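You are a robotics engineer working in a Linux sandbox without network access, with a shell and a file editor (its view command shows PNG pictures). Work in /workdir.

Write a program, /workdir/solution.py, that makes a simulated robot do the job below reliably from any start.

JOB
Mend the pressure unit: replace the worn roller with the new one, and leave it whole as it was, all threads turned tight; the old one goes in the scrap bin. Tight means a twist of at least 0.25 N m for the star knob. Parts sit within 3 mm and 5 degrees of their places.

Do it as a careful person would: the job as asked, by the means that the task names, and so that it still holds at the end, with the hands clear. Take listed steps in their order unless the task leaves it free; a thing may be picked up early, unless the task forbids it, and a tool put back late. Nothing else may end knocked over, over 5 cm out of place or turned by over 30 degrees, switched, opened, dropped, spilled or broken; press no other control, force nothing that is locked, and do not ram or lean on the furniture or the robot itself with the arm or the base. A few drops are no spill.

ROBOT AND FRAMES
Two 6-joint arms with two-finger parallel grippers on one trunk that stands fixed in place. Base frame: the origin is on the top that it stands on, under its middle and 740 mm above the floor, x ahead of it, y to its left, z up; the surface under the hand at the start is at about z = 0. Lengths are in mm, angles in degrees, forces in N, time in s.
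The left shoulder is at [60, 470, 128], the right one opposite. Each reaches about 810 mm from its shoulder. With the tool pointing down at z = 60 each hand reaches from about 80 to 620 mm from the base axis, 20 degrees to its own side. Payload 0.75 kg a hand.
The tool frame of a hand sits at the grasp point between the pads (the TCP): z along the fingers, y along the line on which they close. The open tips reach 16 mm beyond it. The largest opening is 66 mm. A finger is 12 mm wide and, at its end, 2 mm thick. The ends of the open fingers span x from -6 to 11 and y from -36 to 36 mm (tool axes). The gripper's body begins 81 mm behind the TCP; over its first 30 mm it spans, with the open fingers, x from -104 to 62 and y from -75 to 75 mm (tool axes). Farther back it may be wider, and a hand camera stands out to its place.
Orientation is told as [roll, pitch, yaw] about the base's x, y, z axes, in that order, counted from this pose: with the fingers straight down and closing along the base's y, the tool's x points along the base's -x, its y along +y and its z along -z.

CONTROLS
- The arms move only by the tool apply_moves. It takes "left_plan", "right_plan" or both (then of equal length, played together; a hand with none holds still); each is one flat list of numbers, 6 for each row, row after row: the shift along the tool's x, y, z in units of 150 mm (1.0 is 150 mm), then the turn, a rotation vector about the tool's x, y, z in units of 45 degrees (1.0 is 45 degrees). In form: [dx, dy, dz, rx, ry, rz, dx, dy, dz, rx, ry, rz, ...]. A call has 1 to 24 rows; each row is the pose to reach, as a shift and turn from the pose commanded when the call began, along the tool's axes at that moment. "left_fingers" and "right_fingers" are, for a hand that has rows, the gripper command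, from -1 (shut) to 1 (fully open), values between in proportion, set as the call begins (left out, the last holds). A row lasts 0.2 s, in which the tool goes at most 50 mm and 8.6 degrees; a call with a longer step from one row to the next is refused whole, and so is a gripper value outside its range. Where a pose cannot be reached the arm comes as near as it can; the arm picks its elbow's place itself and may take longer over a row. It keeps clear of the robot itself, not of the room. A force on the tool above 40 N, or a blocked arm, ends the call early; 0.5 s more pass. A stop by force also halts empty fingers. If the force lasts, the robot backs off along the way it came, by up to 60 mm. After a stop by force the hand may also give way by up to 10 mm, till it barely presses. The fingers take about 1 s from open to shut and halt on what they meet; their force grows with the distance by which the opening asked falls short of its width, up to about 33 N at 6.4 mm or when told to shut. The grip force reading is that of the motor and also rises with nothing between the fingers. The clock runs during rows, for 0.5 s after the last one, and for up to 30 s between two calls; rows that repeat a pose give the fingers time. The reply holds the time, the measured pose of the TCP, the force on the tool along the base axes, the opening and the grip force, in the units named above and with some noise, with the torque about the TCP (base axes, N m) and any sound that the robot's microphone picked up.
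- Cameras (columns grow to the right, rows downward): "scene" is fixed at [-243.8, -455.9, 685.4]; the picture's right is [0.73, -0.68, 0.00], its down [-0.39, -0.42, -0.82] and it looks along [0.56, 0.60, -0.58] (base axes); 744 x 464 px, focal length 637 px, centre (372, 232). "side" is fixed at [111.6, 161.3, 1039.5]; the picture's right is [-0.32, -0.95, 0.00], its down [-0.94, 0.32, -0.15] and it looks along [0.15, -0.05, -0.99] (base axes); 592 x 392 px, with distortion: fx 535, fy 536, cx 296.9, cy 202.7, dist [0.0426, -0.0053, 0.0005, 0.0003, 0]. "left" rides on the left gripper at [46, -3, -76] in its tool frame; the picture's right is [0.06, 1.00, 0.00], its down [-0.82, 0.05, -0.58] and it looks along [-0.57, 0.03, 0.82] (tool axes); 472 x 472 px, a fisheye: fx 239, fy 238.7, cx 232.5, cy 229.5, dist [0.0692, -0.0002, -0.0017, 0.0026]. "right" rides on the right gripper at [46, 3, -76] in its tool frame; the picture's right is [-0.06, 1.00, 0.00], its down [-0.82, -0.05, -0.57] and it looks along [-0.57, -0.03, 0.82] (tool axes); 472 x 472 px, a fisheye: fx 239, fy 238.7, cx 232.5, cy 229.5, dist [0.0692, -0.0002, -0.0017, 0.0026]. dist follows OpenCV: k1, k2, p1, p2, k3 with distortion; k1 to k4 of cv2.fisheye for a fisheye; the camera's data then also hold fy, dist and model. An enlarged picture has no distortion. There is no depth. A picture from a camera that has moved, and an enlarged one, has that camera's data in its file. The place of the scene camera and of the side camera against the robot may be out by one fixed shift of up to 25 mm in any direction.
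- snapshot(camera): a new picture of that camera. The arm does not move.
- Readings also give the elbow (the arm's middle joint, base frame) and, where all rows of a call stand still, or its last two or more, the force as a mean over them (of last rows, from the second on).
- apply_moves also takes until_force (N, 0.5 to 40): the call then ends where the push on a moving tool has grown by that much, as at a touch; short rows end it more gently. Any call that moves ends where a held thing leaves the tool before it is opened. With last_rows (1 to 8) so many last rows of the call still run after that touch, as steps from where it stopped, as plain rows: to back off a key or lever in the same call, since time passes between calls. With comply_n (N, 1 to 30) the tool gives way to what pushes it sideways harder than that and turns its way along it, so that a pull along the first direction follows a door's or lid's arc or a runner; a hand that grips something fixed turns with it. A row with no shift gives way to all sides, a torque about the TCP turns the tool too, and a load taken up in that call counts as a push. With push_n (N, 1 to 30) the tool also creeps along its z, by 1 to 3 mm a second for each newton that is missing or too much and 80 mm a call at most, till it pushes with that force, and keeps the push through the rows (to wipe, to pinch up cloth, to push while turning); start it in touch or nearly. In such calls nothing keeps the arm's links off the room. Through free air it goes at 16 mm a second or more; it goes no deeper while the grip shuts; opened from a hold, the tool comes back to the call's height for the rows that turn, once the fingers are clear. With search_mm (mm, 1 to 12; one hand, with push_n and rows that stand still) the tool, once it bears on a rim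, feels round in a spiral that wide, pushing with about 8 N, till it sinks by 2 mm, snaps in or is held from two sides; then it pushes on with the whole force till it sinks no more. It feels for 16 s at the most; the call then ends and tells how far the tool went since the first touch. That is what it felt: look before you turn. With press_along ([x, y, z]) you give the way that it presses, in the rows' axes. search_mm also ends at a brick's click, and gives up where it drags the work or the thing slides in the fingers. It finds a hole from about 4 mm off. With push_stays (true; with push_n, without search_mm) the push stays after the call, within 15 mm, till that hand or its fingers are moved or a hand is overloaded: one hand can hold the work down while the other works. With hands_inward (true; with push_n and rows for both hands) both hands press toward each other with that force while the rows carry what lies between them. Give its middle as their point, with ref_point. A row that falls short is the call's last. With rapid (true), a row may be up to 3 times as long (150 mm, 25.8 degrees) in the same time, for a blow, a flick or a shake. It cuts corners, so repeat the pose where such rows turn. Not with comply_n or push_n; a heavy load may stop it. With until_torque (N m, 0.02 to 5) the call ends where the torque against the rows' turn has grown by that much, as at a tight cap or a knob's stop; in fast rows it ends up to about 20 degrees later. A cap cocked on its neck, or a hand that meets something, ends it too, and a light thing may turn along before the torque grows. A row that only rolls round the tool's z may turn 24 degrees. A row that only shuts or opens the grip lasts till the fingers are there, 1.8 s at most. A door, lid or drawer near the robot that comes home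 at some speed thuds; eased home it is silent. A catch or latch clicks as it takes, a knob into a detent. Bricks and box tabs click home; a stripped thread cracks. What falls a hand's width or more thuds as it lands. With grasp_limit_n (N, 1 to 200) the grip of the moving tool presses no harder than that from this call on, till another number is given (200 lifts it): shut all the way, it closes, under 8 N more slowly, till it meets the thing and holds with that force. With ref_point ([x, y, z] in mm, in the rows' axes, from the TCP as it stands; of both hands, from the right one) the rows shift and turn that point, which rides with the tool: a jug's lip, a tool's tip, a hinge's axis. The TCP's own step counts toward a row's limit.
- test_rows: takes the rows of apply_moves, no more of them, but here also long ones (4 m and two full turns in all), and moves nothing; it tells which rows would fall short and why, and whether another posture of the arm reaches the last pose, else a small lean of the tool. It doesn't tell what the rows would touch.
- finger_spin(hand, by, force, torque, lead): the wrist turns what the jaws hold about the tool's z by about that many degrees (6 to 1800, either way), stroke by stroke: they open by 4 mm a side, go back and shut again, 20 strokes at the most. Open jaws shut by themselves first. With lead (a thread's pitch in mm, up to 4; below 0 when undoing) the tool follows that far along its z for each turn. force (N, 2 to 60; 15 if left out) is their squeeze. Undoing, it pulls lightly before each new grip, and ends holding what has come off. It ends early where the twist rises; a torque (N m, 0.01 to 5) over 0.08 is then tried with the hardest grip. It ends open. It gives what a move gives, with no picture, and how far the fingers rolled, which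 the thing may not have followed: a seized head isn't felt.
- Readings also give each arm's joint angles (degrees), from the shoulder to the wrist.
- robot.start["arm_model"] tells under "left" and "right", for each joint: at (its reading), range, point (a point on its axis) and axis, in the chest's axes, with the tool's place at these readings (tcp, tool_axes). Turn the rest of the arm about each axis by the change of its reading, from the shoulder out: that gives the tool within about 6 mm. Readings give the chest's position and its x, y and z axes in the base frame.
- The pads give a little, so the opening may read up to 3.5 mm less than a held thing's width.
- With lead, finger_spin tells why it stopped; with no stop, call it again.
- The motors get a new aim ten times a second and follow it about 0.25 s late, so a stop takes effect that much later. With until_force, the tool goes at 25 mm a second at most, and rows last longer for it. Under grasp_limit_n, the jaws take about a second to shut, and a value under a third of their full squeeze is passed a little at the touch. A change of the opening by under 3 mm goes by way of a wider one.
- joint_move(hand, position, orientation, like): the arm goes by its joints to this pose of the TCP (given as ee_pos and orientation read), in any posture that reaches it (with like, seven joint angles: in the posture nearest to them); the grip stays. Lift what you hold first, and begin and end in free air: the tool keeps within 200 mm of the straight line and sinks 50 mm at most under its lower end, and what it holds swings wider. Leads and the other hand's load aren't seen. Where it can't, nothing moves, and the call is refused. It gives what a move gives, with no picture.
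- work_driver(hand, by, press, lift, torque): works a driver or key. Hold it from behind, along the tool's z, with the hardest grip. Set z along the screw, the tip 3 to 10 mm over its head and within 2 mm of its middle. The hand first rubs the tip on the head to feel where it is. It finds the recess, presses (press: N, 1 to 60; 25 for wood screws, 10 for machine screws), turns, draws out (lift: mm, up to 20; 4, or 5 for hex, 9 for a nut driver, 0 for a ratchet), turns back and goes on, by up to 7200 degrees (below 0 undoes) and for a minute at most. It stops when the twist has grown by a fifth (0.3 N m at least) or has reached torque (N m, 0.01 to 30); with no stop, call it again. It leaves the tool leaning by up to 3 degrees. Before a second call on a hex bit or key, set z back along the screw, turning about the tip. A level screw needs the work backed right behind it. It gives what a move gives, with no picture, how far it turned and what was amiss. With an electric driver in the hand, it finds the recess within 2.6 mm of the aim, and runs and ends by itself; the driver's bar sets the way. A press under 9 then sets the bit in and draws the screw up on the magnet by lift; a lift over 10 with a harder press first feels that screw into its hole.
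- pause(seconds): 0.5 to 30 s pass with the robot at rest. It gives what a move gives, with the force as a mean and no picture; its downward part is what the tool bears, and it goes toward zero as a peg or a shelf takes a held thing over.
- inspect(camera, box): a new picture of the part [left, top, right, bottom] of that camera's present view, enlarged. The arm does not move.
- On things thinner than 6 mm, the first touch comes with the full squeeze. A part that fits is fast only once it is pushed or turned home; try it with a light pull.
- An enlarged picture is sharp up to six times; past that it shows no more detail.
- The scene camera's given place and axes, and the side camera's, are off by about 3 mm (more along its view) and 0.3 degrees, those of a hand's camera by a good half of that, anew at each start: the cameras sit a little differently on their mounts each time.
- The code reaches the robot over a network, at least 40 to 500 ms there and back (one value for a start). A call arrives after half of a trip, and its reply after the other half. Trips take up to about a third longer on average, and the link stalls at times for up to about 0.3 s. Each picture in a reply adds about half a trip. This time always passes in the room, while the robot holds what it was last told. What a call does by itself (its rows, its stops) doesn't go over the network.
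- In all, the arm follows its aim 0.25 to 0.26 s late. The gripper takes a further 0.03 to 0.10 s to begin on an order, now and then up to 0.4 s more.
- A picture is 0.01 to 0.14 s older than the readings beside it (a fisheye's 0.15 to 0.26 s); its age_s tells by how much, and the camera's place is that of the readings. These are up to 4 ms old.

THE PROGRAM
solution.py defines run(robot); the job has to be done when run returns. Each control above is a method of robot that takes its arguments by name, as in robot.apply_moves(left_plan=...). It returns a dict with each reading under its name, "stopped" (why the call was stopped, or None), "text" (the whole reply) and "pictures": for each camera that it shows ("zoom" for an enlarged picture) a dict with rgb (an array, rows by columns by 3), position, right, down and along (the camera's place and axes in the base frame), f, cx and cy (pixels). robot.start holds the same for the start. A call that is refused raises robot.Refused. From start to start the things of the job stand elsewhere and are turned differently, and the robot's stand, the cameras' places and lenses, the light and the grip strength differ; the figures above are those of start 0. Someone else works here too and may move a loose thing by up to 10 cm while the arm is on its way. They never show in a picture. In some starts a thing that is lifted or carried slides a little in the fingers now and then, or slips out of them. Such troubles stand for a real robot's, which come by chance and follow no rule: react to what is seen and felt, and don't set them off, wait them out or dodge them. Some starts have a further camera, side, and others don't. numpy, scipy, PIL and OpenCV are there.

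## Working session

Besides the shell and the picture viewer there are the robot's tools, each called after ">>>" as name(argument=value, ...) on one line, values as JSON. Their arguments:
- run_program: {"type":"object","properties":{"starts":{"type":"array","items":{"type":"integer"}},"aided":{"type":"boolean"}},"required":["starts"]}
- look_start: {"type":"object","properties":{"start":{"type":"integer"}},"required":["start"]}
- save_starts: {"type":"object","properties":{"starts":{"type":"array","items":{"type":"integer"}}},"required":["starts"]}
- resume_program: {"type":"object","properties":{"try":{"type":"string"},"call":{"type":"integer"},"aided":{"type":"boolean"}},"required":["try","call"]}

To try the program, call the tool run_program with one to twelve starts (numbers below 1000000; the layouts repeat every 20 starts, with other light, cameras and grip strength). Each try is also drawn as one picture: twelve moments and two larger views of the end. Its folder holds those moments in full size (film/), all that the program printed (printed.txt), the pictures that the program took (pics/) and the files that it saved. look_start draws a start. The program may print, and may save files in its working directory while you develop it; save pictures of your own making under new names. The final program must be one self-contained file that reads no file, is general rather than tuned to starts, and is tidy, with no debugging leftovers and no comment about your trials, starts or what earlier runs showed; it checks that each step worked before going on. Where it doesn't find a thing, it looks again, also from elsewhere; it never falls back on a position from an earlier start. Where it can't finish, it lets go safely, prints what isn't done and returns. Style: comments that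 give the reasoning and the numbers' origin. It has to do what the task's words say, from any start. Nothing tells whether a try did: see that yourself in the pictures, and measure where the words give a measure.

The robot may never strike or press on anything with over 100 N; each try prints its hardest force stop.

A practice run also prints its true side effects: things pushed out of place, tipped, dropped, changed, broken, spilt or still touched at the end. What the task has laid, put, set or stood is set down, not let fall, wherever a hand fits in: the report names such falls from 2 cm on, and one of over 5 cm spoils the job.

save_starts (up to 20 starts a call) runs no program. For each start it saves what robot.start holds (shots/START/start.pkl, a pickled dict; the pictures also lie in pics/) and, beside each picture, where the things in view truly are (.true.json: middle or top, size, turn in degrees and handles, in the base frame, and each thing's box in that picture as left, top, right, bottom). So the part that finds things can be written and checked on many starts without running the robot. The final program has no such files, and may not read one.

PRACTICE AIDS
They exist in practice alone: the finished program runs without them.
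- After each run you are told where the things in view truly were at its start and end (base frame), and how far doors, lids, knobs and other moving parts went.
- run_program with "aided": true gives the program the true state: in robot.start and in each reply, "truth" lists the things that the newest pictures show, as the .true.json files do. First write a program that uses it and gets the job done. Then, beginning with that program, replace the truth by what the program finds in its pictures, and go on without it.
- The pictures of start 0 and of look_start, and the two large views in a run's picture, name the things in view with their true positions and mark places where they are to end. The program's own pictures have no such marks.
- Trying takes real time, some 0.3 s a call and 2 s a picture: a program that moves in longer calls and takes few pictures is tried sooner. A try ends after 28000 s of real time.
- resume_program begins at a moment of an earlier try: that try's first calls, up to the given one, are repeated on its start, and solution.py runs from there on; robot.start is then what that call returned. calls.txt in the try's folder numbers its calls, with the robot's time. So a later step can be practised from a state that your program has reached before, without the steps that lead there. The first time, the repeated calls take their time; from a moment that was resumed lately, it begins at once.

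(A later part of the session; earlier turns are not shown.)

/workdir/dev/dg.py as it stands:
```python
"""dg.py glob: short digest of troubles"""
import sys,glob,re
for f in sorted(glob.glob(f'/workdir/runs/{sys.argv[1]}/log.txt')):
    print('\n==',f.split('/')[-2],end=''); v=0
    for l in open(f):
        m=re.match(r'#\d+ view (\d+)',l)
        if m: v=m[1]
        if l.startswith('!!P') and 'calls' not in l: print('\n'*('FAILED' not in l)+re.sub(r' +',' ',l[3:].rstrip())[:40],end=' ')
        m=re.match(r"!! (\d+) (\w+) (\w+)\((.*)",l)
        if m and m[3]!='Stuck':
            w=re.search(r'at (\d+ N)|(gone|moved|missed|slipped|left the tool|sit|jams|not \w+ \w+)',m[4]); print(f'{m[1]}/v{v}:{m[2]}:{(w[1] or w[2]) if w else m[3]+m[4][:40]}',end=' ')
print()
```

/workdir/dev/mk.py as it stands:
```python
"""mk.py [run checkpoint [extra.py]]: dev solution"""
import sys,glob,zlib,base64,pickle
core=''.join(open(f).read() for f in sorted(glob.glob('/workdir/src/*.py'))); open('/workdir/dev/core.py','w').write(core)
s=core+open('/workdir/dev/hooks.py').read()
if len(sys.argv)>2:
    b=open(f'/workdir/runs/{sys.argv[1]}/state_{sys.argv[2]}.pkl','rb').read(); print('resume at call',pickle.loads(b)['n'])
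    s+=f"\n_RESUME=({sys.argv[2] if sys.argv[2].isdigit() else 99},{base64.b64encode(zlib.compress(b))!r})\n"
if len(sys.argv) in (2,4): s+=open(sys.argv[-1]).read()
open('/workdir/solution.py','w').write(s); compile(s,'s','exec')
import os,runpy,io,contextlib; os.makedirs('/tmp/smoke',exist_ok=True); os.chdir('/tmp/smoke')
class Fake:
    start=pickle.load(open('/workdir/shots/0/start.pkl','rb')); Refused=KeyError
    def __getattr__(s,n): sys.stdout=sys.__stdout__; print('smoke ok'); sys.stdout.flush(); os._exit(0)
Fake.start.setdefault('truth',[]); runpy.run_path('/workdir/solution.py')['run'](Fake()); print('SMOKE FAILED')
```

>>> run_program(starts=[55,56,57,58,59,60,61,62,63,64,65,66])

```text
start 55: the program ran to its end; ended at 680 s after 476 calls; force stops 0; side effects: none; picture: runs/036_start55/film.png
truly, at the start (base frame, mm): steel roller middle [280.0, 145.0, 51.0], turned -90.0 degrees; new roller middle [190.0, -79.0, 23.0], turned -12.0 degrees; bridge plate middle [280.0, 100.0, 79.0], turned -90.0 degrees; star knob middle [280.0, 100.0, 96.0], turned -90.0 degrees; worn roller middle [280.0, 55.0, 51.0], turned -90.0 degrees; scrap bin top [347.0, -128.0, 4.0], turned -62.0 degrees; pressure unit base middle [280.0, 100.0, 46.0], turned -90.0 degrees; scrap bin middle [347.0, -128.0, 25.0], turned -62.0 degrees; leaflet middle [581.0, 109.0, 133.0], turned -91.0 degrees; label roll middle [130.0, 20.0, 20.0], turned -90.0 degrees
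truly, at the end (base frame, mm): steel roller middle [280.0, 145.0, 51.0], turned -90.0 degrees; new roller middle [280.0, 55.0, 51.0], turned 37.0 degrees; bridge plate middle [280.0, 100.0, 79.0], turned -90.0 degrees; star knob middle [280.0, 100.0, 96.0], turned 29.0 degrees; worn roller middle [352.0, -130.0, 27.0], turned -80.0 degrees; scrap bin top [349.0, -127.0, 4.0], turned -63.0 degrees; scrap bin middle [349.0, -127.0, 25.0], turned -63.0 degrees; pressure unit base middle [280.0, 100.0, 46.0], turned -90.0 degrees; label roll middle [130.0, 20.0, 20.0], turned -90.0 degrees; leaflet middle [581.0, 109.0, 133.0], turned -91.0 degrees; glue slug middle [630.0, -380.0, 25.0], turned -90.0 degrees
The unit is mended, and the worn roller is in the scrap bin.
calls 476 t 679.5 cpu 21

start 56: the program ran to its end; ended at 890 s after 471 calls; force stops 0; side effects: none; picture: runs/036_start56/film.png
truly, at the start (base frame, mm): steel roller middle [330.0, 195.0, 51.0], turned -90.0 degrees; new roller middle [454.0, -60.0, 23.0], turned -9.0 degrees; bridge plate middle [330.0, 150.0, 79.0], turned -90.0 degrees; star knob middle [330.0, 150.0, 96.0], turned -90.0 degrees; worn roller middle [330.0, 105.0, 51.0], turned -90.0 degrees; scrap bin top [393.0, -207.0, 4.0], turned -118.0 degrees; pressure unit base middle [330.0, 150.0, 46.0], turned -90.0 degrees; scrap bin middle [393.0, -207.0, 25.0], turned -118.0 degrees; label roll middle [180.0, 70.0, 20.0], turned -90.0 degrees; leaflet middle [608.0, 230.0, 133.0], turned -91.0 degrees
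truly, at the end (base frame, mm): steel roller middle [330.0, 195.0, 51.0], turned -90.0 degrees; new roller middle [330.0, 105.0, 51.0], turned -104.0 degrees; bridge plate middle [330.0, 150.0, 79.0], turned -90.0 degrees; star knob middle [330.0, 150.0, 96.0], turned 26.0 degrees; worn roller middle [394.0, -210.0, 27.0], turned -99.0 degrees; scrap bin top [393.0, -206.0, 4.0], turned -118.0 degrees; scrap bin middle [393.0, -206.0, 25.0], turned -118.0 degrees; pressure unit base middle [330.0, 150.0, 46.0], turned -90.0 degrees; label roll middle [180.0, 70.0, 20.0], turned -90.0 degrees; leaflet middle [608.0, 230.0, 133.0], turned -91.0 degrees
Trying again, as the bridge plate has moved.
The unit is mended, and the worn roller is in the scrap bin.
calls 471 t 889.5 cpu 20

start 57: the program ran to its end; ended at 686 s after 443 calls; force stops 0; side effects: none; picture: runs/036_start57/film.png
truly, at the start (base frame, mm): steel roller middle [280.0, 145.0, 51.0], turned -90.0 degrees; new roller middle [397.0, -9.0, 23.0], turned -132.0 degrees; bridge plate middle [280.0, 100.0, 79.0], turned -90.0 degrees; star knob middle [280.0, 100.0, 96.0], turned -90.0 degrees; worn roller middle [280.0, 55.0, 51.0], turned -90.0 degrees; scrap bin top [214.0, -190.0, 4.0], turned -84.0 degrees; scrap bin middle [214.0, -190.0, 25.0], turned -84.0 degrees; pressure unit base middle [280.0, 100.0, 46.0], turned -90.0 degrees; label roll middle [130.0, 20.0, 20.0], turned -90.0 degrees; leaflet middle [559.0, 99.0, 133.0], turned -90.0 degrees; glue slug middle [630.0, -380.0, 25.0], turned -90.0 degrees
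truly, at the end (base frame, mm): steel roller middle [280.0, 145.0, 51.0], turned -90.0 degrees; new roller middle [280.0, 55.0, 51.0], turned -28.0 degrees; bridge plate middle [280.0, 100.0, 79.0], turned -90.0 degrees; star knob middle [280.0, 100.0, 96.0], turned 28.0 degrees; worn roller middle [218.0, -192.0, 27.0], turned -97.0 degrees; scrap bin top [214.0, -190.0, 4.0], turned -84.0 degrees; scrap bin middle [214.0, -190.0, 25.0], turned -84.0 degrees; pressure unit base middle [280.0, 100.0, 46.0], turned -90.0 degrees; leaflet middle [559.0, 99.0, 133.0], turned -90.0 degrees; label roll middle [130.0, 20.0, 20.0], turned -90.0 degrees; glue slug middle [630.0, -380.0, 25.0], turned -90.0 degrees
The unit is mended, and the worn roller is in the scrap bin.
calls 443 t 686.2 cpu 19

start 58: the program ran to its end; ended at 812 s after 506 calls; force stops 0; side effects: none; picture: runs/036_start58/film.png
truly, at the start (base frame, mm): steel roller middle [330.0, 195.0, 51.0], turned -90.0 degrees; new roller middle [422.0, -67.0, 23.0], turned -6.0 degrees; bridge plate middle [330.0, 150.0, 79.0], turned -90.0 degrees; star knob middle [330.0, 150.0, 96.0], turned -90.0 degrees; worn roller middle [330.0, 105.0, 51.0], turned -90.0 degrees; scrap bin top [294.0, -75.0, 4.0], turned -89.0 degrees; scrap bin middle [294.0, -75.0, 25.0], turned -89.0 degrees; pressure unit base middle [330.0, 150.0, 46.0], turned -90.0 degrees; label roll middle [180.0, 70.0, 20.0], turned -90.0 degrees; leaflet middle [627.0, 152.0, 133.0], turned -91.0 degrees
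truly, at the end (base frame, mm): steel roller middle [330.0, 195.0, 51.0], turned -90.0 degrees; new roller middle [330.0, 105.0, 51.0], turned 149.0 degrees; bridge plate middle [330.0, 150.0, 79.0], turned -90.0 degrees; star knob middle [330.0, 150.0, 96.0], turned 26.0 degrees; worn roller middle [299.0, -78.0, 27.0], turned -100.0 degrees; scrap bin top [294.0, -75.0, 4.0], turned -89.0 degrees; pressure unit base middle [330.0, 150.0, 46.0], turned -90.0 degrees; scrap bin middle [294.0, -75.0, 25.0], turned -89.0 degrees; label roll middle [180.0, 70.0, 20.0], turned -90.0 degrees; leaflet middle [627.0, 152.0, 133.0], turned -91.0 degrees
The unit is mended, and the worn roller is in the scrap bin.
calls 506 t 812.1 cpu 21

start 59: the program ran to its end; ended at 795 s after 463 calls; force stops 0; side effects: none; picture: runs/036_start59/film.png
truly, at the start (base frame, mm): steel roller middle [330.0, 195.0, 51.0], turned -90.0 degrees; new roller middle [219.0, -49.0, 23.0], turned 146.0 degrees; bridge plate middle [330.0, 150.0, 79.0], turned -90.0 degrees; star knob middle [330.0, 150.0, 96.0], turned -90.0 degrees; worn roller middle [330.0, 105.0, 51.0], turned -90.0 degrees; scrap bin top [366.0, -204.0, 4.0], turned -115.0 degrees; pressure unit base middle [330.0, 150.0, 46.0], turned -90.0 degrees; leaflet middle [530.0, 211.0, 133.0], turned -82.0 degrees; scrap bin middle [366.0, -204.0, 25.0], turned -115.0 degrees; label roll middle [180.0, 70.0, 20.0], turned -90.0 degrees
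truly, at the end (base frame, mm): steel roller middle [330.0, 195.0, 51.0], turned -90.0 degrees; new roller middle [330.0, 105.0, 51.0], turned 164.0 degrees; bridge plate middle [330.0, 150.0, 79.0], turned -90.0 degrees; star knob middle [330.0, 150.0, 96.0], turned 13.0 degrees; worn roller middle [370.0, -204.0, 27.0], turned -106.0 degrees; scrap bin top [366.0, -204.0, 4.0], turned -115.0 degrees; scrap bin middle [366.0, -204.0, 25.0], turned -115.0 degrees; pressure unit base middle [330.0, 150.0, 46.0], turned -90.0 degrees; leaflet middle [530.0, 211.0, 133.0], turned -82.0 degrees; label roll middle [180.0, 70.0, 20.0], turned -90.0 degrees
Trying again, as the worn roller has slipped out.
The unit is mended, and the worn roller is in the scrap bin.
calls 463 t 794.8 cpu 20

start 60: the program ran to its end; ended at 644 s after 434 calls; force stops 0; side effects: none; picture: runs/036_start60/film.png
truly, at the start (base frame, mm): steel roller middle [330.0, 195.0, 51.0], turned -90.0 degrees; new roller middle [259.0, -19.0, 23.0], turned -175.0 degrees; bridge plate middle [330.0, 150.0, 79.0], turned -90.0 degrees; star knob middle [330.0, 150.0, 96.0], turned -90.0 degrees; worn roller middle [330.0, 105.0, 51.0], turned -90.0 degrees; scrap bin top [337.0, -182.0, 4.0], turned -108.0 degrees; pressure unit base middle [330.0, 150.0, 46.0], turned -90.0 degrees; scrap bin middle [337.0, -182.0, 25.0], turned -108.0 degrees; leaflet middle [543.0, 216.0, 133.0], turned -99.0 degrees; label roll middle [180.0, 70.0, 20.0], turned -90.0 degrees
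truly, at the end (base frame, mm): steel roller middle [330.0, 195.0, 51.0], turned -90.0 degrees; new roller middle [330.0, 105.0, 51.0], turned -111.0 degrees; bridge plate middle [330.0, 150.0, 79.0], turned -90.0 degrees; star knob middle [330.0, 150.0, 96.0], turned 85.0 degrees; worn roller middle [340.0, -186.0, 27.0], turned -180.0 degrees; scrap bin top [338.0, -182.0, 4.0], turned -108.0 degrees; scrap bin middle [338.0, -182.0, 25.0], turned -108.0 degrees; pressure unit base middle [330.0, 150.0, 46.0], turned -90.0 degrees; leaflet middle [543.0, 216.0, 133.0], turned -99.0 degrees; label roll middle [180.0, 70.0, 20.0], turned -90.0 degrees
Trying again, as the worn roller has slipped out.
The unit is mended, and the worn roller is in the scrap bin.
calls 434 t 644.3 cpu 18

start 61: the program ran to its end; ended at 753 s after 492 calls; force stops 0; side effects: none; picture: runs/036_start61/film.png
truly, at the start (base frame, mm): steel roller middle [280.0, 145.0, 51.0], turned -90.0 degrees; new roller middle [147.0, -86.0, 23.0], turned 19.0 degrees; bridge plate middle [280.0, 100.0, 79.0], turned -90.0 degrees; star knob middle [280.0, 100.0, 96.0], turned -90.0 degrees; worn roller middle [280.0, 55.0, 51.0], turned -90.0 degrees; scrap bin top [311.0, -146.0, 4.0], turned -71.0 degrees; scrap bin middle [311.0, -146.0, 25.0], turned -71.0 degrees; leaflet middle [494.0, 206.0, 133.0], turned -74.0 degrees; pressure unit base middle [280.0, 100.0, 46.0], turned -90.0 degrees; label roll middle [130.0, 20.0, 20.0], turned -90.0 degrees
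truly, at the end (base frame, mm): steel roller middle [280.0, 145.0, 51.0], turned -90.0 degrees; new roller middle [280.0, 55.0, 51.0], turned 16.0 degrees; bridge plate middle [280.0, 100.0, 79.0], turned -90.0 degrees; star knob middle [280.0, 100.0, 96.0], turned 27.0 degrees; worn roller middle [314.0, -147.0, 27.0], turned -100.0 degrees; scrap bin top [311.0, -146.0, 4.0], turned -71.0 degrees; scrap bin middle [311.0, -146.0, 25.0], turned -71.0 degrees; leaflet middle [494.0, 206.0, 133.0], turned -74.0 degrees; pressure unit base middle [280.0, 100.0, 46.0], turned -90.0 degrees; label roll middle [130.0, 20.0, 20.0], turned -90.0 degrees; glue slug middle [630.0, -380.0, 25.0], turned -90.0 degrees
The unit is mended, and the worn roller is in the scrap bin.
calls 492 t 753.4 cpu 21

start 62: the program ran to its end; ended at 806 s after 445 calls; force stops 0; side effects: none; picture: runs/036_start62/film.png
truly, at the start (base frame, mm): steel roller middle [330.0, 95.0, 51.0], turned -90.0 degrees; new roller middle [281.0, -114.0, 23.0], turned -132.0 degrees; bridge plate middle [330.0, 50.0, 79.0], turned -90.0 degrees; star knob middle [330.0, 50.0, 96.0], turned -90.0 degrees; worn roller middle [330.0, 5.0, 51.0], turned -90.0 degrees; scrap bin top [328.0, -267.0, 4.0], turned -91.0 degrees; pressure unit base middle [330.0, 50.0, 46.0], turned -90.0 degrees; leaflet middle [514.0, 165.0, 133.0], turned -90.0 degrees; scrap bin middle [328.0, -267.0, 25.0], turned -91.0 degrees; label roll middle [180.0, -30.0, 20.0], turned -90.0 degrees
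truly, at the end (base frame, mm): steel roller middle [330.0, 95.0, 51.0], turned -90.0 degrees; new roller middle [330.0, 5.0, 51.0], turned 51.0 degrees; bridge plate middle [330.0, 50.0, 79.0], turned -90.0 degrees; star knob middle [330.0, 50.0, 96.0], turned 28.0 degrees; worn roller middle [334.0, -270.0, 27.0], turned -58.0 degrees; scrap bin top [328.0, -267.0, 4.0], turned -91.0 degrees; scrap bin middle [328.0, -267.0, 25.0], turned -91.0 degrees; leaflet middle [514.0, 165.0, 133.0], turned -90.0 degrees; pressure unit base middle [330.0, 50.0, 46.0], turned -90.0 degrees; label roll middle [180.0, -30.0, 20.0], turned -90.0 degrees
The unit is mended, and the worn roller is in the scrap bin.
calls 445 t 805.6 cpu 21

start 63: the program ran to its end; ended at 794 s after 431 calls; force stops 0; side effects: none; picture: runs/036_start63/film.png
truly, at the start (base frame, mm): steel roller middle [330.0, 195.0, 51.0], turned -90.0 degrees; new roller middle [292.0, -31.0, 23.0], turned 95.0 degrees; bridge plate middle [330.0, 150.0, 79.0], turned -90.0 degrees; star knob middle [330.0, 150.0, 96.0], turned -90.0 degrees; worn roller middle [330.0, 105.0, 51.0], turned -90.0 degrees; scrap bin top [394.0, -154.0, 4.0], turned -91.0 degrees; pressure unit base middle [330.0, 150.0, 46.0], turned -90.0 degrees; scrap bin middle [394.0, -154.0, 25.0], turned -91.0 degrees; label roll middle [180.0, 70.0, 20.0], turned -90.0 degrees; leaflet middle [618.0, 13.0, 133.0], turned -93.0 degrees
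truly, at the end (base frame, mm): steel roller middle [330.0, 195.0, 51.0], turned -90.0 degrees; new roller middle [330.0, 105.0, 51.0], turned -106.0 degrees; bridge plate middle [330.0, 150.0, 79.0], turned -90.0 degrees; star knob middle [330.0, 150.0, 96.0], turned 29.0 degrees; worn roller middle [397.0, -155.0, 27.0], turned -99.0 degrees; scrap bin top [394.0, -154.0, 4.0], turned -91.0 degrees; pressure unit base middle [330.0, 150.0, 46.0], turned -90.0 degrees; scrap bin middle [394.0, -154.0, 25.0], turned -91.0 degrees; label roll middle [180.0, 70.0, 20.0], turned -90.0 degrees
Trying again, as the new roller has slipped out.
The unit is mended, and the worn roller is in the scrap bin.
calls 431 t 793.7 cpu 20

start 64: the program ran to its end; ended at 794 s after 459 calls; force stops 0; side effects: none; picture: runs/036_start64/film.png
truly, at the start (base frame, mm): steel roller middle [330.0, 195.0, 51.0], turned -90.0 degrees; new roller middle [436.0, -53.0, 23.0], turned 129.0 degrees; bridge plate middle [330.0, 150.0, 79.0], turned -90.0 degrees; star knob middle [330.0, 150.0, 96.0], turned -90.0 degrees; worn roller middle [330.0, 105.0, 51.0], turned -90.0 degrees; scrap bin top [222.0, -140.0, 4.0], turned -76.0 degrees; pressure unit base middle [330.0, 150.0, 46.0], turned -90.0 degrees; scrap bin middle [222.0, -140.0, 25.0], turned -76.0 degrees; label roll middle [180.0, 70.0, 20.0], turned -90.0 degrees; leaflet middle [603.0, 83.0, 133.0], turned -90.0 degrees
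truly, at the end (base frame, mm): steel roller middle [330.0, 195.0, 51.0], turned -90.0 degrees; new roller middle [330.0, 105.0, 51.0], turned 50.0 degrees; bridge plate middle [330.0, 150.0, 79.0], turned -90.0 degrees; star knob middle [330.0, 150.0, 96.0], turned 28.0 degrees; worn roller middle [225.0, -142.0, 27.0], turned -98.0 degrees; scrap bin top [223.0, -140.0, 4.0], turned -76.0 degrees; pressure unit base middle [330.0, 150.0, 46.0], turned -90.0 degrees; scrap bin middle [223.0, -140.0, 25.0], turned -76.0 degrees; label roll middle [180.0, 70.0, 20.0], turned -90.0 degrees
The unit is mended, and the worn roller is in the scrap bin.
calls 459 t 793.8 cpu 21

start 65: the program ran to its end; ended at 701 s after 457 calls; force stops 0; side effects: none; picture: runs/036_start65/film.png
truly, at the start (base frame, mm): steel roller middle [330.0, 195.0, 51.0], turned -90.0 degrees; new roller middle [239.0, -22.0, 23.0], turned -80.0 degrees; bridge plate middle [330.0, 150.0, 79.0], turned -90.0 degrees; star knob middle [330.0, 150.0, 96.0], turned -90.0 degrees; worn roller middle [330.0, 105.0, 51.0], turned -90.0 degrees; scrap bin top [326.0, -205.0, 4.0], turned -58.0 degrees; pressure unit base middle [330.0, 150.0, 46.0], turned -90.0 degrees; scrap bin middle [326.0, -205.0, 25.0], turned -58.0 degrees; leaflet middle [512.0, 192.0, 133.0], turned -93.0 degrees; label roll middle [180.0, 70.0, 20.0], turned -90.0 degrees
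truly, at the end (base frame, mm): steel roller middle [330.0, 195.0, 51.0], turned -90.0 degrees; new roller middle [330.0, 105.0, 51.0], turned -126.0 degrees; bridge plate middle [330.0, 150.0, 79.0], turned -90.0 degrees; star knob middle [330.0, 150.0, 96.0], turned 29.0 degrees; worn roller middle [327.0, -203.0, 27.0], turned -139.0 degrees; scrap bin top [326.0, -205.0, 4.0], turned -58.0 degrees; scrap bin middle [326.0, -205.0, 25.0], turned -58.0 degrees; pressure unit base middle [330.0, 150.0, 46.0], turned -90.0 degrees; leaflet middle [512.0, 192.0, 133.0], turned -93.0 degrees; label roll middle [180.0, 70.0, 20.0], turned -90.0 degrees
The unit is mended, and the worn roller is in the scrap bin.
calls 457 t 701.1 cpu 18

start 66: the program ran to its end; ended at 738 s after 473 calls; force stops 0; side effects: none; picture: runs/036_start66/film.png
truly, at the start (base frame, mm): steel roller middle [280.0, 145.0, 51.0], turned -90.0 degrees; new roller middle [333.0, -56.0, 23.0], turned 66.0 degrees; bridge plate middle [280.0, 100.0, 79.0], turned -90.0 degrees; star knob middle [280.0, 100.0, 96.0], turned -90.0 degrees; worn roller middle [280.0, 55.0, 51.0], turned -90.0 degrees; scrap bin top [164.0, -189.0, 4.0], turned -96.0 degrees; pressure unit base middle [280.0, 100.0, 46.0], turned -90.0 degrees; scrap bin middle [164.0, -189.0, 25.0], turned -96.0 degrees; leaflet middle [584.0, 180.0, 133.0], turned -96.0 degrees; label roll middle [130.0, 20.0, 20.0], turned -90.0 degrees
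truly, at the end (base frame, mm): steel roller middle [280.0, 145.0, 51.0], turned -90.0 degrees; new roller middle [280.0, 55.0, 51.0], turned -149.0 degrees; bridge plate middle [280.0, 100.0, 79.0], turned -90.0 degrees; star knob middle [280.0, 100.0, 96.0], turned 10.0 degrees; worn roller middle [165.0, -192.0, 27.0], turned -96.0 degrees; scrap bin top [164.0, -189.0, 4.0], turned -96.0 degrees; scrap bin middle [164.0, -189.0, 25.0], turned -96.0 degrees; pressure unit base middle [280.0, 100.0, 46.0], turned -90.0 degrees; leaflet middle [584.0, 180.0, 133.0], turned -96.0 degrees; label roll middle [130.0, 20.0, 20.0], turned -90.0 degrees; glue slug middle [630.0, -380.0, 25.0], turned -90.0 degrees
The unit is mended, and the worn roller is in the scrap bin.
calls 473 t 737.4 cpu 21
```

```bash
cd /workdir; python3 dev/dg.py '036*' | cut -c1-200; for s in 60 59 66 57; do echo == $s; awk '/> tighten/{p=1} p' runs/036_start$s/log.txt | grep '^#' | grep -v view | awk '{for(i=1;i<=NF;i++) if($i=="Tz") printf "%s ", $(i+1)} END{print ""}'; done; ls runs/036_start60; cat runs/036_start60/printed.txt
```

```text
== 036_start55
== 036_start56302/v46:follow:moved 
== 036_start57
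== 036_start58
== 036_start59187/v31:look_past_load:slipped 
== 036_start60156/v23:push:slipped 
== 036_start61
== 036_start62
== 036_start63218/v36:set_down:slipped 
== 036_start64
== 036_start65
== 036_start66
== 60
0.08 0.01 0.08 0.0 0.08 0.09 0.02 0.0 0.04 0.08 0.08 0.08 0.11 0.1 0.08 0.1 0.09 0.11 0.11 0.09 0.12 0.09 0.11 0.1 0.05 0.04 0.02 -0.01 -0.05 0.08 0.08 0.13 0.09 0.09 0.07 0.09 0.1 0.09 0.09 0.11 0.12 0.11 0.15 0.26 0.41 0.45 0.51 0.52 0.61 0.06 0.01 0.07 0.0 -0.02 -0.01 0.06 
== 59
0.12 0.06 0.07 0.04 0.09 0.06 0.05 0.07 0.07 0.06 0.09 0.1 0.11 0.05 0.11 0.05 0.09 0.07 0.05 0.07 0.07 0.06 0.08 0.07 0.04 0.0 0.03 -0.02 -0.01 -0.06 0.09 0.07 0.09 0.12 0.09 0.08 0.05 0.09 0.09 0.02 0.05 0.07 0.01 0.07 0.09 0.11 0.1 0.09 0.09 0.12 0.05 0.1 0.07 0.07 0.04 0.09 0.01 0.0 -0.03 -0.03 -0.07 0.09 0.07 0.04 0.04 0.05 0.05 0.04 0.08 0.02 0.1 0.06 0.09 0.07 0.13 0.13 0.3 0.4 0.45 0.52 0.05 -0.01 -0.03 0.02 -0.01 0.04 0.0 
== 66
0.11 0.09 0.1 0.05 0.07 0.05 0.05 0.08 0.07 0.03 0.06 0.04 0.05 0.08 0.11 0.05 0.08 0.07 0.11 0.08 0.11 0.07 0.11 0.08 0.04 0.0 0.0 -0.04 -0.04 0.01 0.01 0.0 0.1 0.11 0.1 0.09 0.05 0.05 0.04 0.1 0.08 0.08 0.07 0.08 0.07 0.06 0.05 0.05 0.11 0.07 0.1 0.08 0.04 0.13 0.1 0.1 0.07 0.07 -0.04 0.02 -0.01 0.01 0.05 0.06 0.08 0.08 0.12 0.06 0.11 0.1 0.07 0.08 0.08 0.08 0.08 0.08 0.2 0.24 0.3 0.32 0.46 0.52 0.58 0.03 0.01 -0.01 0.0 -0.04 -0.04 0.01 
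== 57
0.07 0.07 0.07 0.07 0.06 0.05 0.06 0.05 0.05 0.05 0.09 0.12 0.05 0.11 0.11 0.08 0.09 0.05 0.09 0.07 0.09 0.06 0.07 0.09 0.07 0.0 -0.02 -0.03 -0.01 0.02 -0.03 -0.03 0.1 0.06 0.07 0.04 0.07 0.06 0.07 0.07 0.08 0.1 0.09 0.08 0.12 0.23 0.28 0.31 0.39 0.51 0.54 0.02 0.01 -0.02 -0.04 -0.03 -0.03 0.01 
calls.txt
film
film.png
log.txt
pics
printed.txt
solution.py
state_0.pkl
state_1.pkl
state_2.pkl
state_3.pkl
state_4.pkl
state_5.pkl
state_6.pkl
state_end.pkl
views.pkl
Trying again, as the worn roller has slipped out.
The unit is mended, and the worn roller is in the scrap bin.
calls 434 t 644.3 cpu 18
```

```bash
cd /workdir; awk '/> fit_knob/{p=1} p' runs/036_start60/log.txt | grep -v '^>>>>>\|^<<<<<\|settle\|update' | tail -75 | cut -c1-200
```

```text
#379 576.0 l {plan: 2} -> [331.6 152.9 106.2] [ 0.3  0.1 53.4] F[-5.1  4.7  0.1] Tz 0.08 gap 35.2
#380 577.0 l {plan: 2} -> [331.7 152.8 106.1] [ 0.1  0.2 41.5] F[-0.1  1.6  5.3] Tz 0.0 gap 35.2
#381 578.0 l {plan: 2} -> [331.8 152.7 106.1] [ 0.1  0.2 29.4] F[-6.0  5.5  0.6] Tz 0.08 gap 35.2
#382 579.0 l {plan: 2} -> [331.9 152.5 106.1] [ 0.1  0.2 17.3] F[-4.6  5.1  1.4] Tz 0.09 gap 35.2
#383 580.0 l {plan: 2} -> [332.0 152.2 106.1] [-0.1  0.2  5.3] F[ 0.4 -0.6  4.4] Tz 0.02 gap 35.2
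#384 581.0 l {plan: 2} -> [332.0 152.0 106.1] [-0.1  0.2 -6.6] F[-0.5 -0.3  3.4] Tz 0.0 gap 35.2
#385 582.0 l {plan: 2} -> [331.9 151.9 106.0] [ -0.2   0.2 -18.6] F[ 0.9 -0.2  3.3] Tz 0.04 gap 35.2
#386 583.1 l {plan: 2} -> [331.8 151.7 106.0] [ -0.2   0.1 -30.6] F[-2.6  3.7  2.8] Tz 0.08 gap 35.2
#387 584.1 l {plan: 2} -> [331.5 151.6 106.0] [ -0.3   0.1 -42.6] F[-2.9  2.6  1.4] Tz 0.08 gap 35.2
#388 585.1 l {plan: 2} -> [331.4 151.5 106.0] [ -0.3  -0.0 -54.7] F[-3.3  2.3  0.6] Tz 0.08 gap 35.2
#389 586.1 l {plan: 2} -> [331.2 151.4 105.9] [ -0.4  -0.0 -66.6] F[-3.5  2.3  1.6] Tz 0.11 gap 35.2
#390 587.1 l {plan: 2} -> [331.1 151.4 105.9] [ -0.4  -0.1 -78.5] F[-3.6  1.6  1.3] Tz 0.1 gap 35.2
#391 588.3 l {plan: 2} -> [331.0 151.4 105.8] [ -0.4  -0.2 -90.6] F[-2.2  1.6  3.2] Tz 0.08 gap 35.2
#392 589.3 l {plan: 2} -> [331.1 151.6 105.5] [  -0.4   -0.2 -102.6] F[-4.3  3.1  2.3] Tz 0.1 gap 35.2
#393 590.3 l {plan: 2} -> [331.0 151.6 105.4] [  -0.4   -0.3 -114.7] F[-3.9  2.6  1.4] Tz 0.09 gap 35.2
#394 591.3 l {plan: 2} -> [330.8 151.7 105.4] [  -0.4   -0.4 -126.4] F[-4.8  3.6  1.5] Tz 0.11 gap 35.2
#395 592.3 l {plan: 2} -> [330.7 151.7 105.4] [  -0.3   -0.5 -138.6] F[-4.8  5.0  3.3] Tz 0.11 gap 35.2
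#396 593.3 l {plan: 2} -> [330.7 151.9 105.3] [  -0.3   -0.5 -150.6] F[-3.9  2.5  3.7] Tz 0.09 gap 35.2
#397 594.3 l {plan: 2} -> [330.4 151.7 105.5] [  -0.2   -0.5 -162.4] F[-4.8  4.1  2.6] Tz 0.12 gap 35.2
#398 595.3 l {plan: 2} -> [330.4 151.9 105.4] [  -0.1   -0.6 -174.9] F[-2.5  2.4  4.0] Tz 0.09 gap 35.2
#399 596.3 l {plan: 2} -> [330.4 152.0 105.4] [ -0.1  -0.6 173.4] F[-6.3  6.5 -0.2] Tz 0.11 gap 35.2
#400 597.3 l {plan: 2} -> [330.4 152.1 105.3] [ -0.0  -0.7 161.1] F[-4.3  2.6  4.7] Tz 0.1 gap 35.2
#401 598.3 l {plan: 2} -> [330.7 152.5 105.1] [  0.1  -0.6 149.2] F[-4.7  3.1  5.5] Tz 0.05 gap 35.2
<<< tighten False
>>> let_go left #401 t598.3
#402 599.0 l {plan: 1} -> [330.7 152.6 105.1] [  0.1  -0.6 149.2] F[ 2.2 -2.4 -1.3] Tz 0.04 gap 35.2
#403 600.4 l {plan: 2, fingers: 1.0} -> [330.7 152.6 105.2] [  0.1  -0.6 149.2] F[ 1.8 -1.9 -0.6] Tz 0.02 gap 66.0
>>> grip_knob 138.00 #403 t600.4
#404 604.9 l {plan: 19} -> [330.9 152.1 105.4] [ 0.6 -0.1 89.1] F[-0.4  0.5 -2.1] Tz -0.01 gap 66.0
#405 view 60
  . fit v 60 star knob 0.95 [-0.0  0.2  0.0  0.1 -0.1  0.3] [331.0 152.4  96.4] z[-0.1 -0.1 57.3] yaw -90.5 in hand [-0.3 -0.2  9.0] true 
>>>> close left star knob #405 t604.9
#406 607.0 l {plan: 2, fingers: -1.0} -> [331.2 152.2 105.6] [ 0.5  0.0 89.1] F[ 5.5 -6.4  1.0] Tz -0.05 gap 35.3
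>>> tighten #406 t607.0
#407 608.4 l {plan: 4} -> [331.2 152.2 105.5] [ 0.4  0.0 84.4] F[-2.1  3.5  4.5] Tz 0.08 gap 35.3
#408 609.4 l {plan: 2} -> [331.2 152.1 105.5] [ 0.4  0.1 72.4] F[-6.6  6.4  2.2] Tz 0.08 gap 35.3
#409 610.4 l {plan: 2} -> [331.3 152.1 105.5] [ 0.4  0.1 60.3] F[-5.1  5.9  3.0] Tz 0.13 gap 35.3
#410 611.4 l {plan: 2} -> [331.3 152.1 105.4] [ 0.3  0.2 48.3] F[-4.5  4.7  3.6] Tz 0.09 gap 35.3
#411 612.3 l {plan: 2} -> [331.3 152.1 105.4] [ 0.3  0.3 36.3] F[-6.2  5.9  3.0] Tz 0.09 gap 35.3
#412 613.3 l {plan: 2} -> [331.3 152.1 105.3] [ 0.2  0.4 24.3] F[-5.4  5.6  4.0] Tz 0.07 gap 35.3
#413 614.3 l {plan: 2} -> [331.3 152.1 105.3] [ 0.2  0.4 12.4] F[-5.4  4.0  5.0] Tz 0.09 gap 35.3
#414 615.3 l {plan: 2} -> [331.3 152.1 105.2] [0.1 0.4 0.5] F[-4.9  5.8  4.0] Tz 0.1 gap 35.3
#415 616.3 l {plan: 2} -> [331.3 152.1 105.2] [  0.0   0.5 -11.6] F[-5.5  5.1  3.2] Tz 0.09 gap 35.3
#416 617.3 l {plan: 2} -> [331.3 152.1 105.1] [ -0.1   0.5 -23.8] F[-6.8  6.6  1.5] Tz 0.09 gap 35.3
#417 618.3 l {plan: 2} -> [331.3 152.1 105.1] [ -0.1   0.4 -35.8] F[-6.5  6.4  3.2] Tz 0.11 gap 35.3
#418 619.3 l {plan: 2} -> [331.3 152.1 105.1] [ -0.3   0.5 -47.8] F[-5.7  6.0  2.6] Tz 0.12 gap 35.3
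#419 620.3 l {plan: 2} -> [331.4 152.0 104.9] [ -0.4   0.4 -59.8] F[-6.3  6.5  0.8] Tz 0.11 gap 35.3
#420 621.3 l {plan: 2} -> [331.4 152.0 104.9] [ -0.4   0.4 -71.6] F[-4.5  5.8  3.5] Tz 0.15 gap 35.3
#421 622.3 l {plan: 2} -> [331.4 152.0 104.8] [ -0.5   0.3 -82.9] F[-6.6  5.4  2.5] Tz 0.26 gap 35.3
#422 623.3 l {plan: 2} -> [331.4 152.0 104.8] [ -0.5   0.3 -85.5] F[-7.2  6.3  0.8] Tz 0.41 gap 35.3
#423 624.3 l {plan: 2} -> [331.4 152.0 104.8] [ -0.5   0.3 -88.4] F[-7.2  7.4 -0.2] Tz 0.45 gap 35.3
#424 625.4 l {plan: 2} -> [331.4 151.9 104.8] [ -0.6   0.3 -91.1] F[-7.6  7.3 -0.8] Tz 0.51 gap 35.3
#425 626.4 l {plan: 2} -> [331.4 151.9 104.8] [ -0.6   0.2 -93.8] F[-0.4 -0.2  9.7] Tz 0.52 gap 35.3
#426 627.3 l {plan: 2} -> [331.4 151.9 104.8] [ -0.6   0.1 -96.4] F[-2.1 -0.6  9.0] Tz 0.61 gap 35.3
<<< tighten True
>>> let_go left #426 t627.3
#427 628.1 l {plan: 1} -> [331.4 152.0 104.8] [ -0.6   0.1 -96.6] F[-1.8  1.9 -0.2] Tz 0.06 gap 35.3
#428 629.3 l {plan: 2, fingers: 0.55} -> [331.5 151.9 105.0] [ -0.6   0.1 -96.5] F[-1.4  0.3 -1.8] Tz 0.01 gap 51.1
#429 631.4 l {plan: 7} -> [331.6 152.6 150.2] [ -0.5   0.2 -96.2] F[ 0.0  1.3 -6.0] Tz 0.07 gap 51.1
#430 632.6 l {plan: 2, fingers: 1.0} -> [331.6 152.7 152.3] [ -0.4   0.1 -96.4] F[-0.7  2.5 -6.3] Tz 0.0 gap 66.0
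>>> check_seated star knob #430 t632.6
>>>> inspect star knob #430 t632.6
#431 638.0 l {plan: 24} -> [331.6 151.8 154.6] [-0.1  0.1 68.0] F[ 7.5 -8.0  1.7] Tz -0.02 gap 66.0
#432 639.8 l {plan: 6} -> [331.1 151.9 154.9] [-0.1  0.2 89.0] F[ 5.5 -5.4  0.3] Tz -0.01 gap 66.0
#433 view 61
  . fit v 61 star knob 0.94 [ 0.0  0.5 -1.2  0.2 -0.0 -5.2] [331.5 152.7  95.3] z[-0.0 -0.2 57.3] yaw -96.2 in hand [-1.0 -0.4 59.6] true 
  . fit v 61 star knob 0.94 [  0.0   0.5  -1.2   0.1   0.1 -25.0] [331.5 152.8  95.3] z[ 0.1 -0.1 57.3] yaw -96.0 in hand [-1.1 -0.4 59.6] true 
  . fit v 61 star knob 0.94 [ 0.1  0.4 -1.1  0.2 -0.1 14.8] [331.5 152.7  95.4] z[-0.1 -0.2 57.3] yaw -36.3 in hand [-1.0 -0.4 59.5] true 
<<<< inspect True
> leave #433 t639.8
>> lift_clear left #433 t639.8
<< lift_clear False
>> withdraw left #433 t639.8
#434 644.3 l {plan: 16} -> [259.2 352.3 229.5] [0.3 0.1 0.3] F[ 6.3 -4.6  3.9] Tz 0.06 gap 66.0
CHECK end 434 644.3
```

```bash
cd /workdir; for s in 55; do awk '/> place_in_bin/{p=1} /CHECK/{if(p)exit} p' runs/036_start$s/log.txt | cut -c1-200; done; grep -n "scrap bin" runs/036_start55/log.txt | cut -c1-200
```

```text
>>> place_in_bin right #191 t300.7
>>>> look_past_load right [ 350.5 -130.7  164.2] #191 t300.7
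#192 302.6 r {plan: 5} -> [387.9  36.8  90.2] [  0.7 -28.2  64.7] F[  1.2   0.7 -10.4] Tz -0.02 gap 54.7
#193 305.1 r {plan: 9} -> [363.3 -97.2 180.5] [ -0.7 -28.8  66.1] F[ 8.3 10.8 -2.4] Tz -0.09 gap 54.7
#194 view 31
  . fit v 31 worn roller 0.86 [ 0.1  0.5 -0.1 -0.3  0.4 -0.2] [365.2 -94.0 172.8] z[ 0.5  0.4 57.3] yaw -80.3 in hand [ 0.5 -0.3  8.6] true 
  . fit v 31 scrap bin 0.97 [-1.8  1.0  3.7  0.6 -0.4  0.2] [ 350.5 -126.9   25.6] z[ 1.0  0.3 57.3] yaw 117.3 in hand [103.0   1.2 120.1] true 
<<< place_in_bin [ 352.3 -127.5   26.4]
>>> set_down right [ 352.3 -127.5   26.4] #194 t305.1
#195 307.4 r {plan: 7} -> [ 350.1 -131.9   96.3] [ -0.6 -28.9  66.0] F[0.5 1.1 2.2] Tz 0.15 gap 54.7
#196 309.0 r {plan: 5} -> [ 351.1 -130.0   52.1] [ -0.8 -28.6  66.5] F[1.9 1.2 1.8] Tz 0.12 gap 54.7
#197 view 32
  . fit v 32 worn roller 0.71 [-0.2 -0.7  0.4  0.9 -0.3  0.0] [ 352.8 -127.5   44.8] z[ 0.2 -0.3 57.3] yaw -80.0 in hand [ 0.9 -0.4  7.9] true 
  . fit v 32 worn roller 0.67 [ -0.1  -0.5  -0.9 -15.3   6.9  -0.3] [ 352.8 -127.7   44.3] z[-0.7 -2.5 57.2] yaw -80.0 in hand [ 1.4 -0.4  8.2] true 
  . fit v 32 worn roller 0.72 [-0.2 -0.8  2.1 16.9 -6.8 -0.4] [ 352.8 -127.6   45.6] z[ 1.9  1.8 57.2] yaw -80.4 in hand [ 0.6 -0.5  7.2] true 
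  . fit v 32 worn roller 0.71 [-0.2 -0.7  7.4  1.1 -0.5  0.0] [ 352.8 -127.6   44.7] z[ 0.0 -0.6 57.3] yaw -79.9 in hand [ 1.0 -0.4  7.9] true 
  . fit v 32 worn roller 0.45 [-0.4 -0.5  4.2 -7.9  4.0 -0.4] [ 352.4 -127.7   42.4] z[-3.6 -9.8 56.3] yaw -79.8 in hand [ 2.4 -0.1  9.8] true 
  . fit v 32 worn roller 0.41 [ 2.0  4.2  0.3  5.8 -2.7  0.0] [ 355.0 -122.6   36.8] z[ 5.9 12.9 55.5] yaw -79.4 in hand [-0.0 -0.4 17.5] true 
  . fit v 32 worn roller 0.25 [-0.1 -0.2 -3.5 -1.4  0.4  0.1] [ 352.9 -127.1   26.9] z[ 1.0  2.0 57.3] yaw -79.8 in hand [ 9.1 -0.1 23.8] true 
  . fit v 32 worn roller 0.22 [ 0.5  0.8 -9.4 -5.6  2.4 -0.0] [ 353.3 -126.4   21.8] z[ -5.1 -12.1  55.8] yaw -79.0 in hand [10.8 -0.1 28.7] true 
  . fit v 32 worn roller 0.21 [-0.2 -1.1  0.1  7.3 -3.8  0.4] [ 352.8 -127.8   29.6] z[ 4.8 11.4 55.9] yaw -79.3 in hand [ 8.4 -0.4 21.1] true 
#198 312.1 r {plan: 5} -> [ 351.6 -131.1   38.7] [ -1.7 -30.5  67.1] F[1.9 1.5 1.5] Tz 0.16 gap 54.7
>>>> push [ 350.5 -130.2   22.9] 2 6 #198 t312.1
#199 313.3 r {plan: 3} -> [ 350.8 -130.3   36.5] [ -1.7 -30.7  67.2] F[2.7 0.4 1.8] Tz 0.17 gap 54.7
#200 314.6 r {plan: 3} -> [ 350.2 -130.1   34.5] [ -1.6 -30.8  67.3] F[0.1 1.2 4.3] Tz 0.16 gap 54.7
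#201 315.8 r {plan: 3} -> [ 350.2 -130.1   34.4] [ -1.6 -30.6  66.9] F[-5.8 -7.5  3.8] Tz 0.08 gap 54.7
#202 317.0 r {plan: 3} -> [ 350.5 -129.7   34.5] [ -1.7 -30.6  67.0] F[-5.3 -6.2  5.0] Tz 0.22 gap 54.7
#203 318.2 r {plan: 3} -> [ 351.0 -129.6   34.4] [ -1.4 -30.8  66.7] F[-2.7 -1.9  8.0] Tz 0.19 gap 54.7
<<<< push True
>>>> let_go right #203 t318.2
#204 319.0 r {plan: 1} -> [ 351.1 -129.6   34.5] [ -1.4 -30.9  66.7] F[ 0.9  1.9 -1.5] Tz 0.01 gap 54.7
#205 320.2 r {plan: 2, fingers: 1.0} -> [ 351.0 -129.5   34.6] [ -1.3 -30.9  66.7] F[ 1.0  0.3 -0.8] Tz -0.01 gap 66.0
#206 322.3 r {plan: 7} -> [ 342.1 -150.1   74.3] [ -1.5 -31.0  66.8] F[ 8.1  7.8 -4.1] Tz -0.13 gap 66.0
#207 323.2 r {plan: 2, fingers: 1.0} -> [ 341.9 -150.3   74.3] [ -1.5 -31.0  66.8] F[ 6.7  6.6 -5.1] Tz -0.07 gap 66.0
#208 324.9 r {plan: 5} -> [ 341.8 -151.5  113.9] [ -1.4 -30.8  66.6] F[ 0.2  0.6 -6.1] Tz -0.08 gap 66.0
#209 view 33
  . fit v 33 worn roller 0.79 [ 0.4 -0.9 -0.0 -0.2 -0.1  7.9] [ 353.2 -127.8   28.0] z[ 0.5  0.3 57.3] yaw -72.6 in hand [21.5  1.1 87.3] true 
> attempt g #209 t324.9
40:>>> find scrap bin #19 t33.5
44:>>>> search scrap bin view #21 t37.6
45:  . fit v 5 scrap bin 0.87 [-1.2 -1.2 -0.5 -0.5 -0.2 -3.5] [ 350.7 -127.7   24.5] z[-0.2  0.5 57.3] yaw 116.5 in hand [ 58.3   5.4 183.0] true 
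46:  . fit v 5 scrap bin 0.87 [-0.4 -1.1 -0.5 -0.5 -0.2 11.5] [ 350.7 -127.7   24.5] z[-0.2  0.5 57.3] yaw 116.5 in hand [ 58.3   5.4 183.0] true 
47:  . fit v 5 scrap bin 0.57 [ 7.4 -7.0 -0.1 -0.3  0.1 -3.3] [ 361.3 -131.5   24.9] z[ 0.1  0.3 57.3] yaw 26.7 in hand [ 54.0  -5.0 183.0] true 
350:>>> find scrap bin #174 t275.2
357:  . fit v 27 scrap bin 0.85 [ 1.6 -0.3 -2.6 -0.5  1.6  0.6] [ 352.2 -128.0   21.9] z[ 1.4  0.9 57.3] yaw 117.1 in hand [ 19.3  -1.1 187.3] true 
391:  . fit v 31 scrap bin 0.97 [-1.8  1.0  3.7  0.6 -0.4  0.2] [ 350.5 -126.9   25.6] z[ 1.0  0.3 57.3] yaw 117.3 in hand [103.0   1.2 120.1] true 
```

```bash
cd /workdir; cat dev/inj2.py; cat dev/dg.py; python3 dev/mk.py dev/inj2.py
```

```text
# drop test: each part is dropped near the unit again and again, and fetched back
import os
_N=dict(knob=3,plate=4,worn=3)
def _drops(job,key,rng):
    part=getattr(job,key); arm=job.fitter
    def get():
        if not arm.part and job.on_unit(part):
            job.undo_knob() if key=='knob' else job.lift_off(part)
        job.fetch(arm,part)
    for i in range(_N[key]+1):
        v0=_S['v']
        try:
            if job.lost: job.attempt(job.recover)
            job.attempt(get)
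        except Stuck as e:
            print(f'  FAILED v{v0}-{_S["v"]}',e); job.lost=[]; job.leave()
            for a in job.arms: a.knocks=0
            part.pose=upright([100,500],20); return
        if i==_N[key]: break
        d,th=rng.uniform(15,85),rng.uniform(0,360)
        xy=job.seat(part)[:2,3]+d*np.array([np.cos(np.radians(th)),np.sin(np.radians(th))])
        T=job.work_pose(part).copy(); T[:2,3]=xy; T[2,3]=107+part.rests[0][2,3]+part.grip[2,3]; T=T@turned(z=rng.uniform(-15,15))
        with contextlib.suppress(Retry): job.travel(arm,job.within_reach(arm,T))
        part.pose=arm.tool@arm.held; arm.part=None; pass
        arm.fingers(66); arm.move(job.within_reach(arm,raised(arm.tool,45))); arm.fingers(66); arm.look()
        c,yaw,tilt=_S['truth'][part.name]; LOG('!!P',key+str(i),f'v{_S["v"]}',np.round(carry(inv(job.survey.unit),c)).astype(int),'tilt',round(tilt))
        job.lost=[part]; CHECK(f'{key}{i}')
    job.attempt(lambda: arm.part and job.park(arm,arm))
def _run(robot):
    job=Job(robot); job.attempt(job.survey_table); rng=np.random.default_rng(int(robot.start['pictures']['left']['rgb'].sum()))
    for key in _N: _drops(job,key,rng)
_print=print
def print(*a): str(a[0]).startswith('Trying') or (LOG('!!P',*a),_print(*a))
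"""dg.py glob: short digest of troubles"""
import sys,glob,re
for f in sorted(glob.glob(f'/workdir/runs/{sys.argv[1]}/log.txt')):
    print('\n==',f.split('/')[-2],end=''); v=0
    for l in open(f):
        m=re.match(r'#\d+ view (\d+)',l)
        if m: v=m[1]
        if l.startswith('!!P') and 'calls' not in l: print('\n'*('FAILED' not in l)+re.sub(r' +',' ',l[3:].rstrip())[:40],end=' ')
        m=re.match(r"!! (\d+) (\w+) (\w+)\((.*)",l)
        if m and m[3]!='Stuck':
            w=re.search(r'at (\d+ N)|(gone|moved|missed|slipped|left the tool|sit|jams|not \w+ \w+)',m[4]); print(f'{m[1]}/v{v}:{m[2]}:{(w[1] or w[2]) if w else m[3]+m[4][:40]}',end=' ')
print()
smoke ok
```

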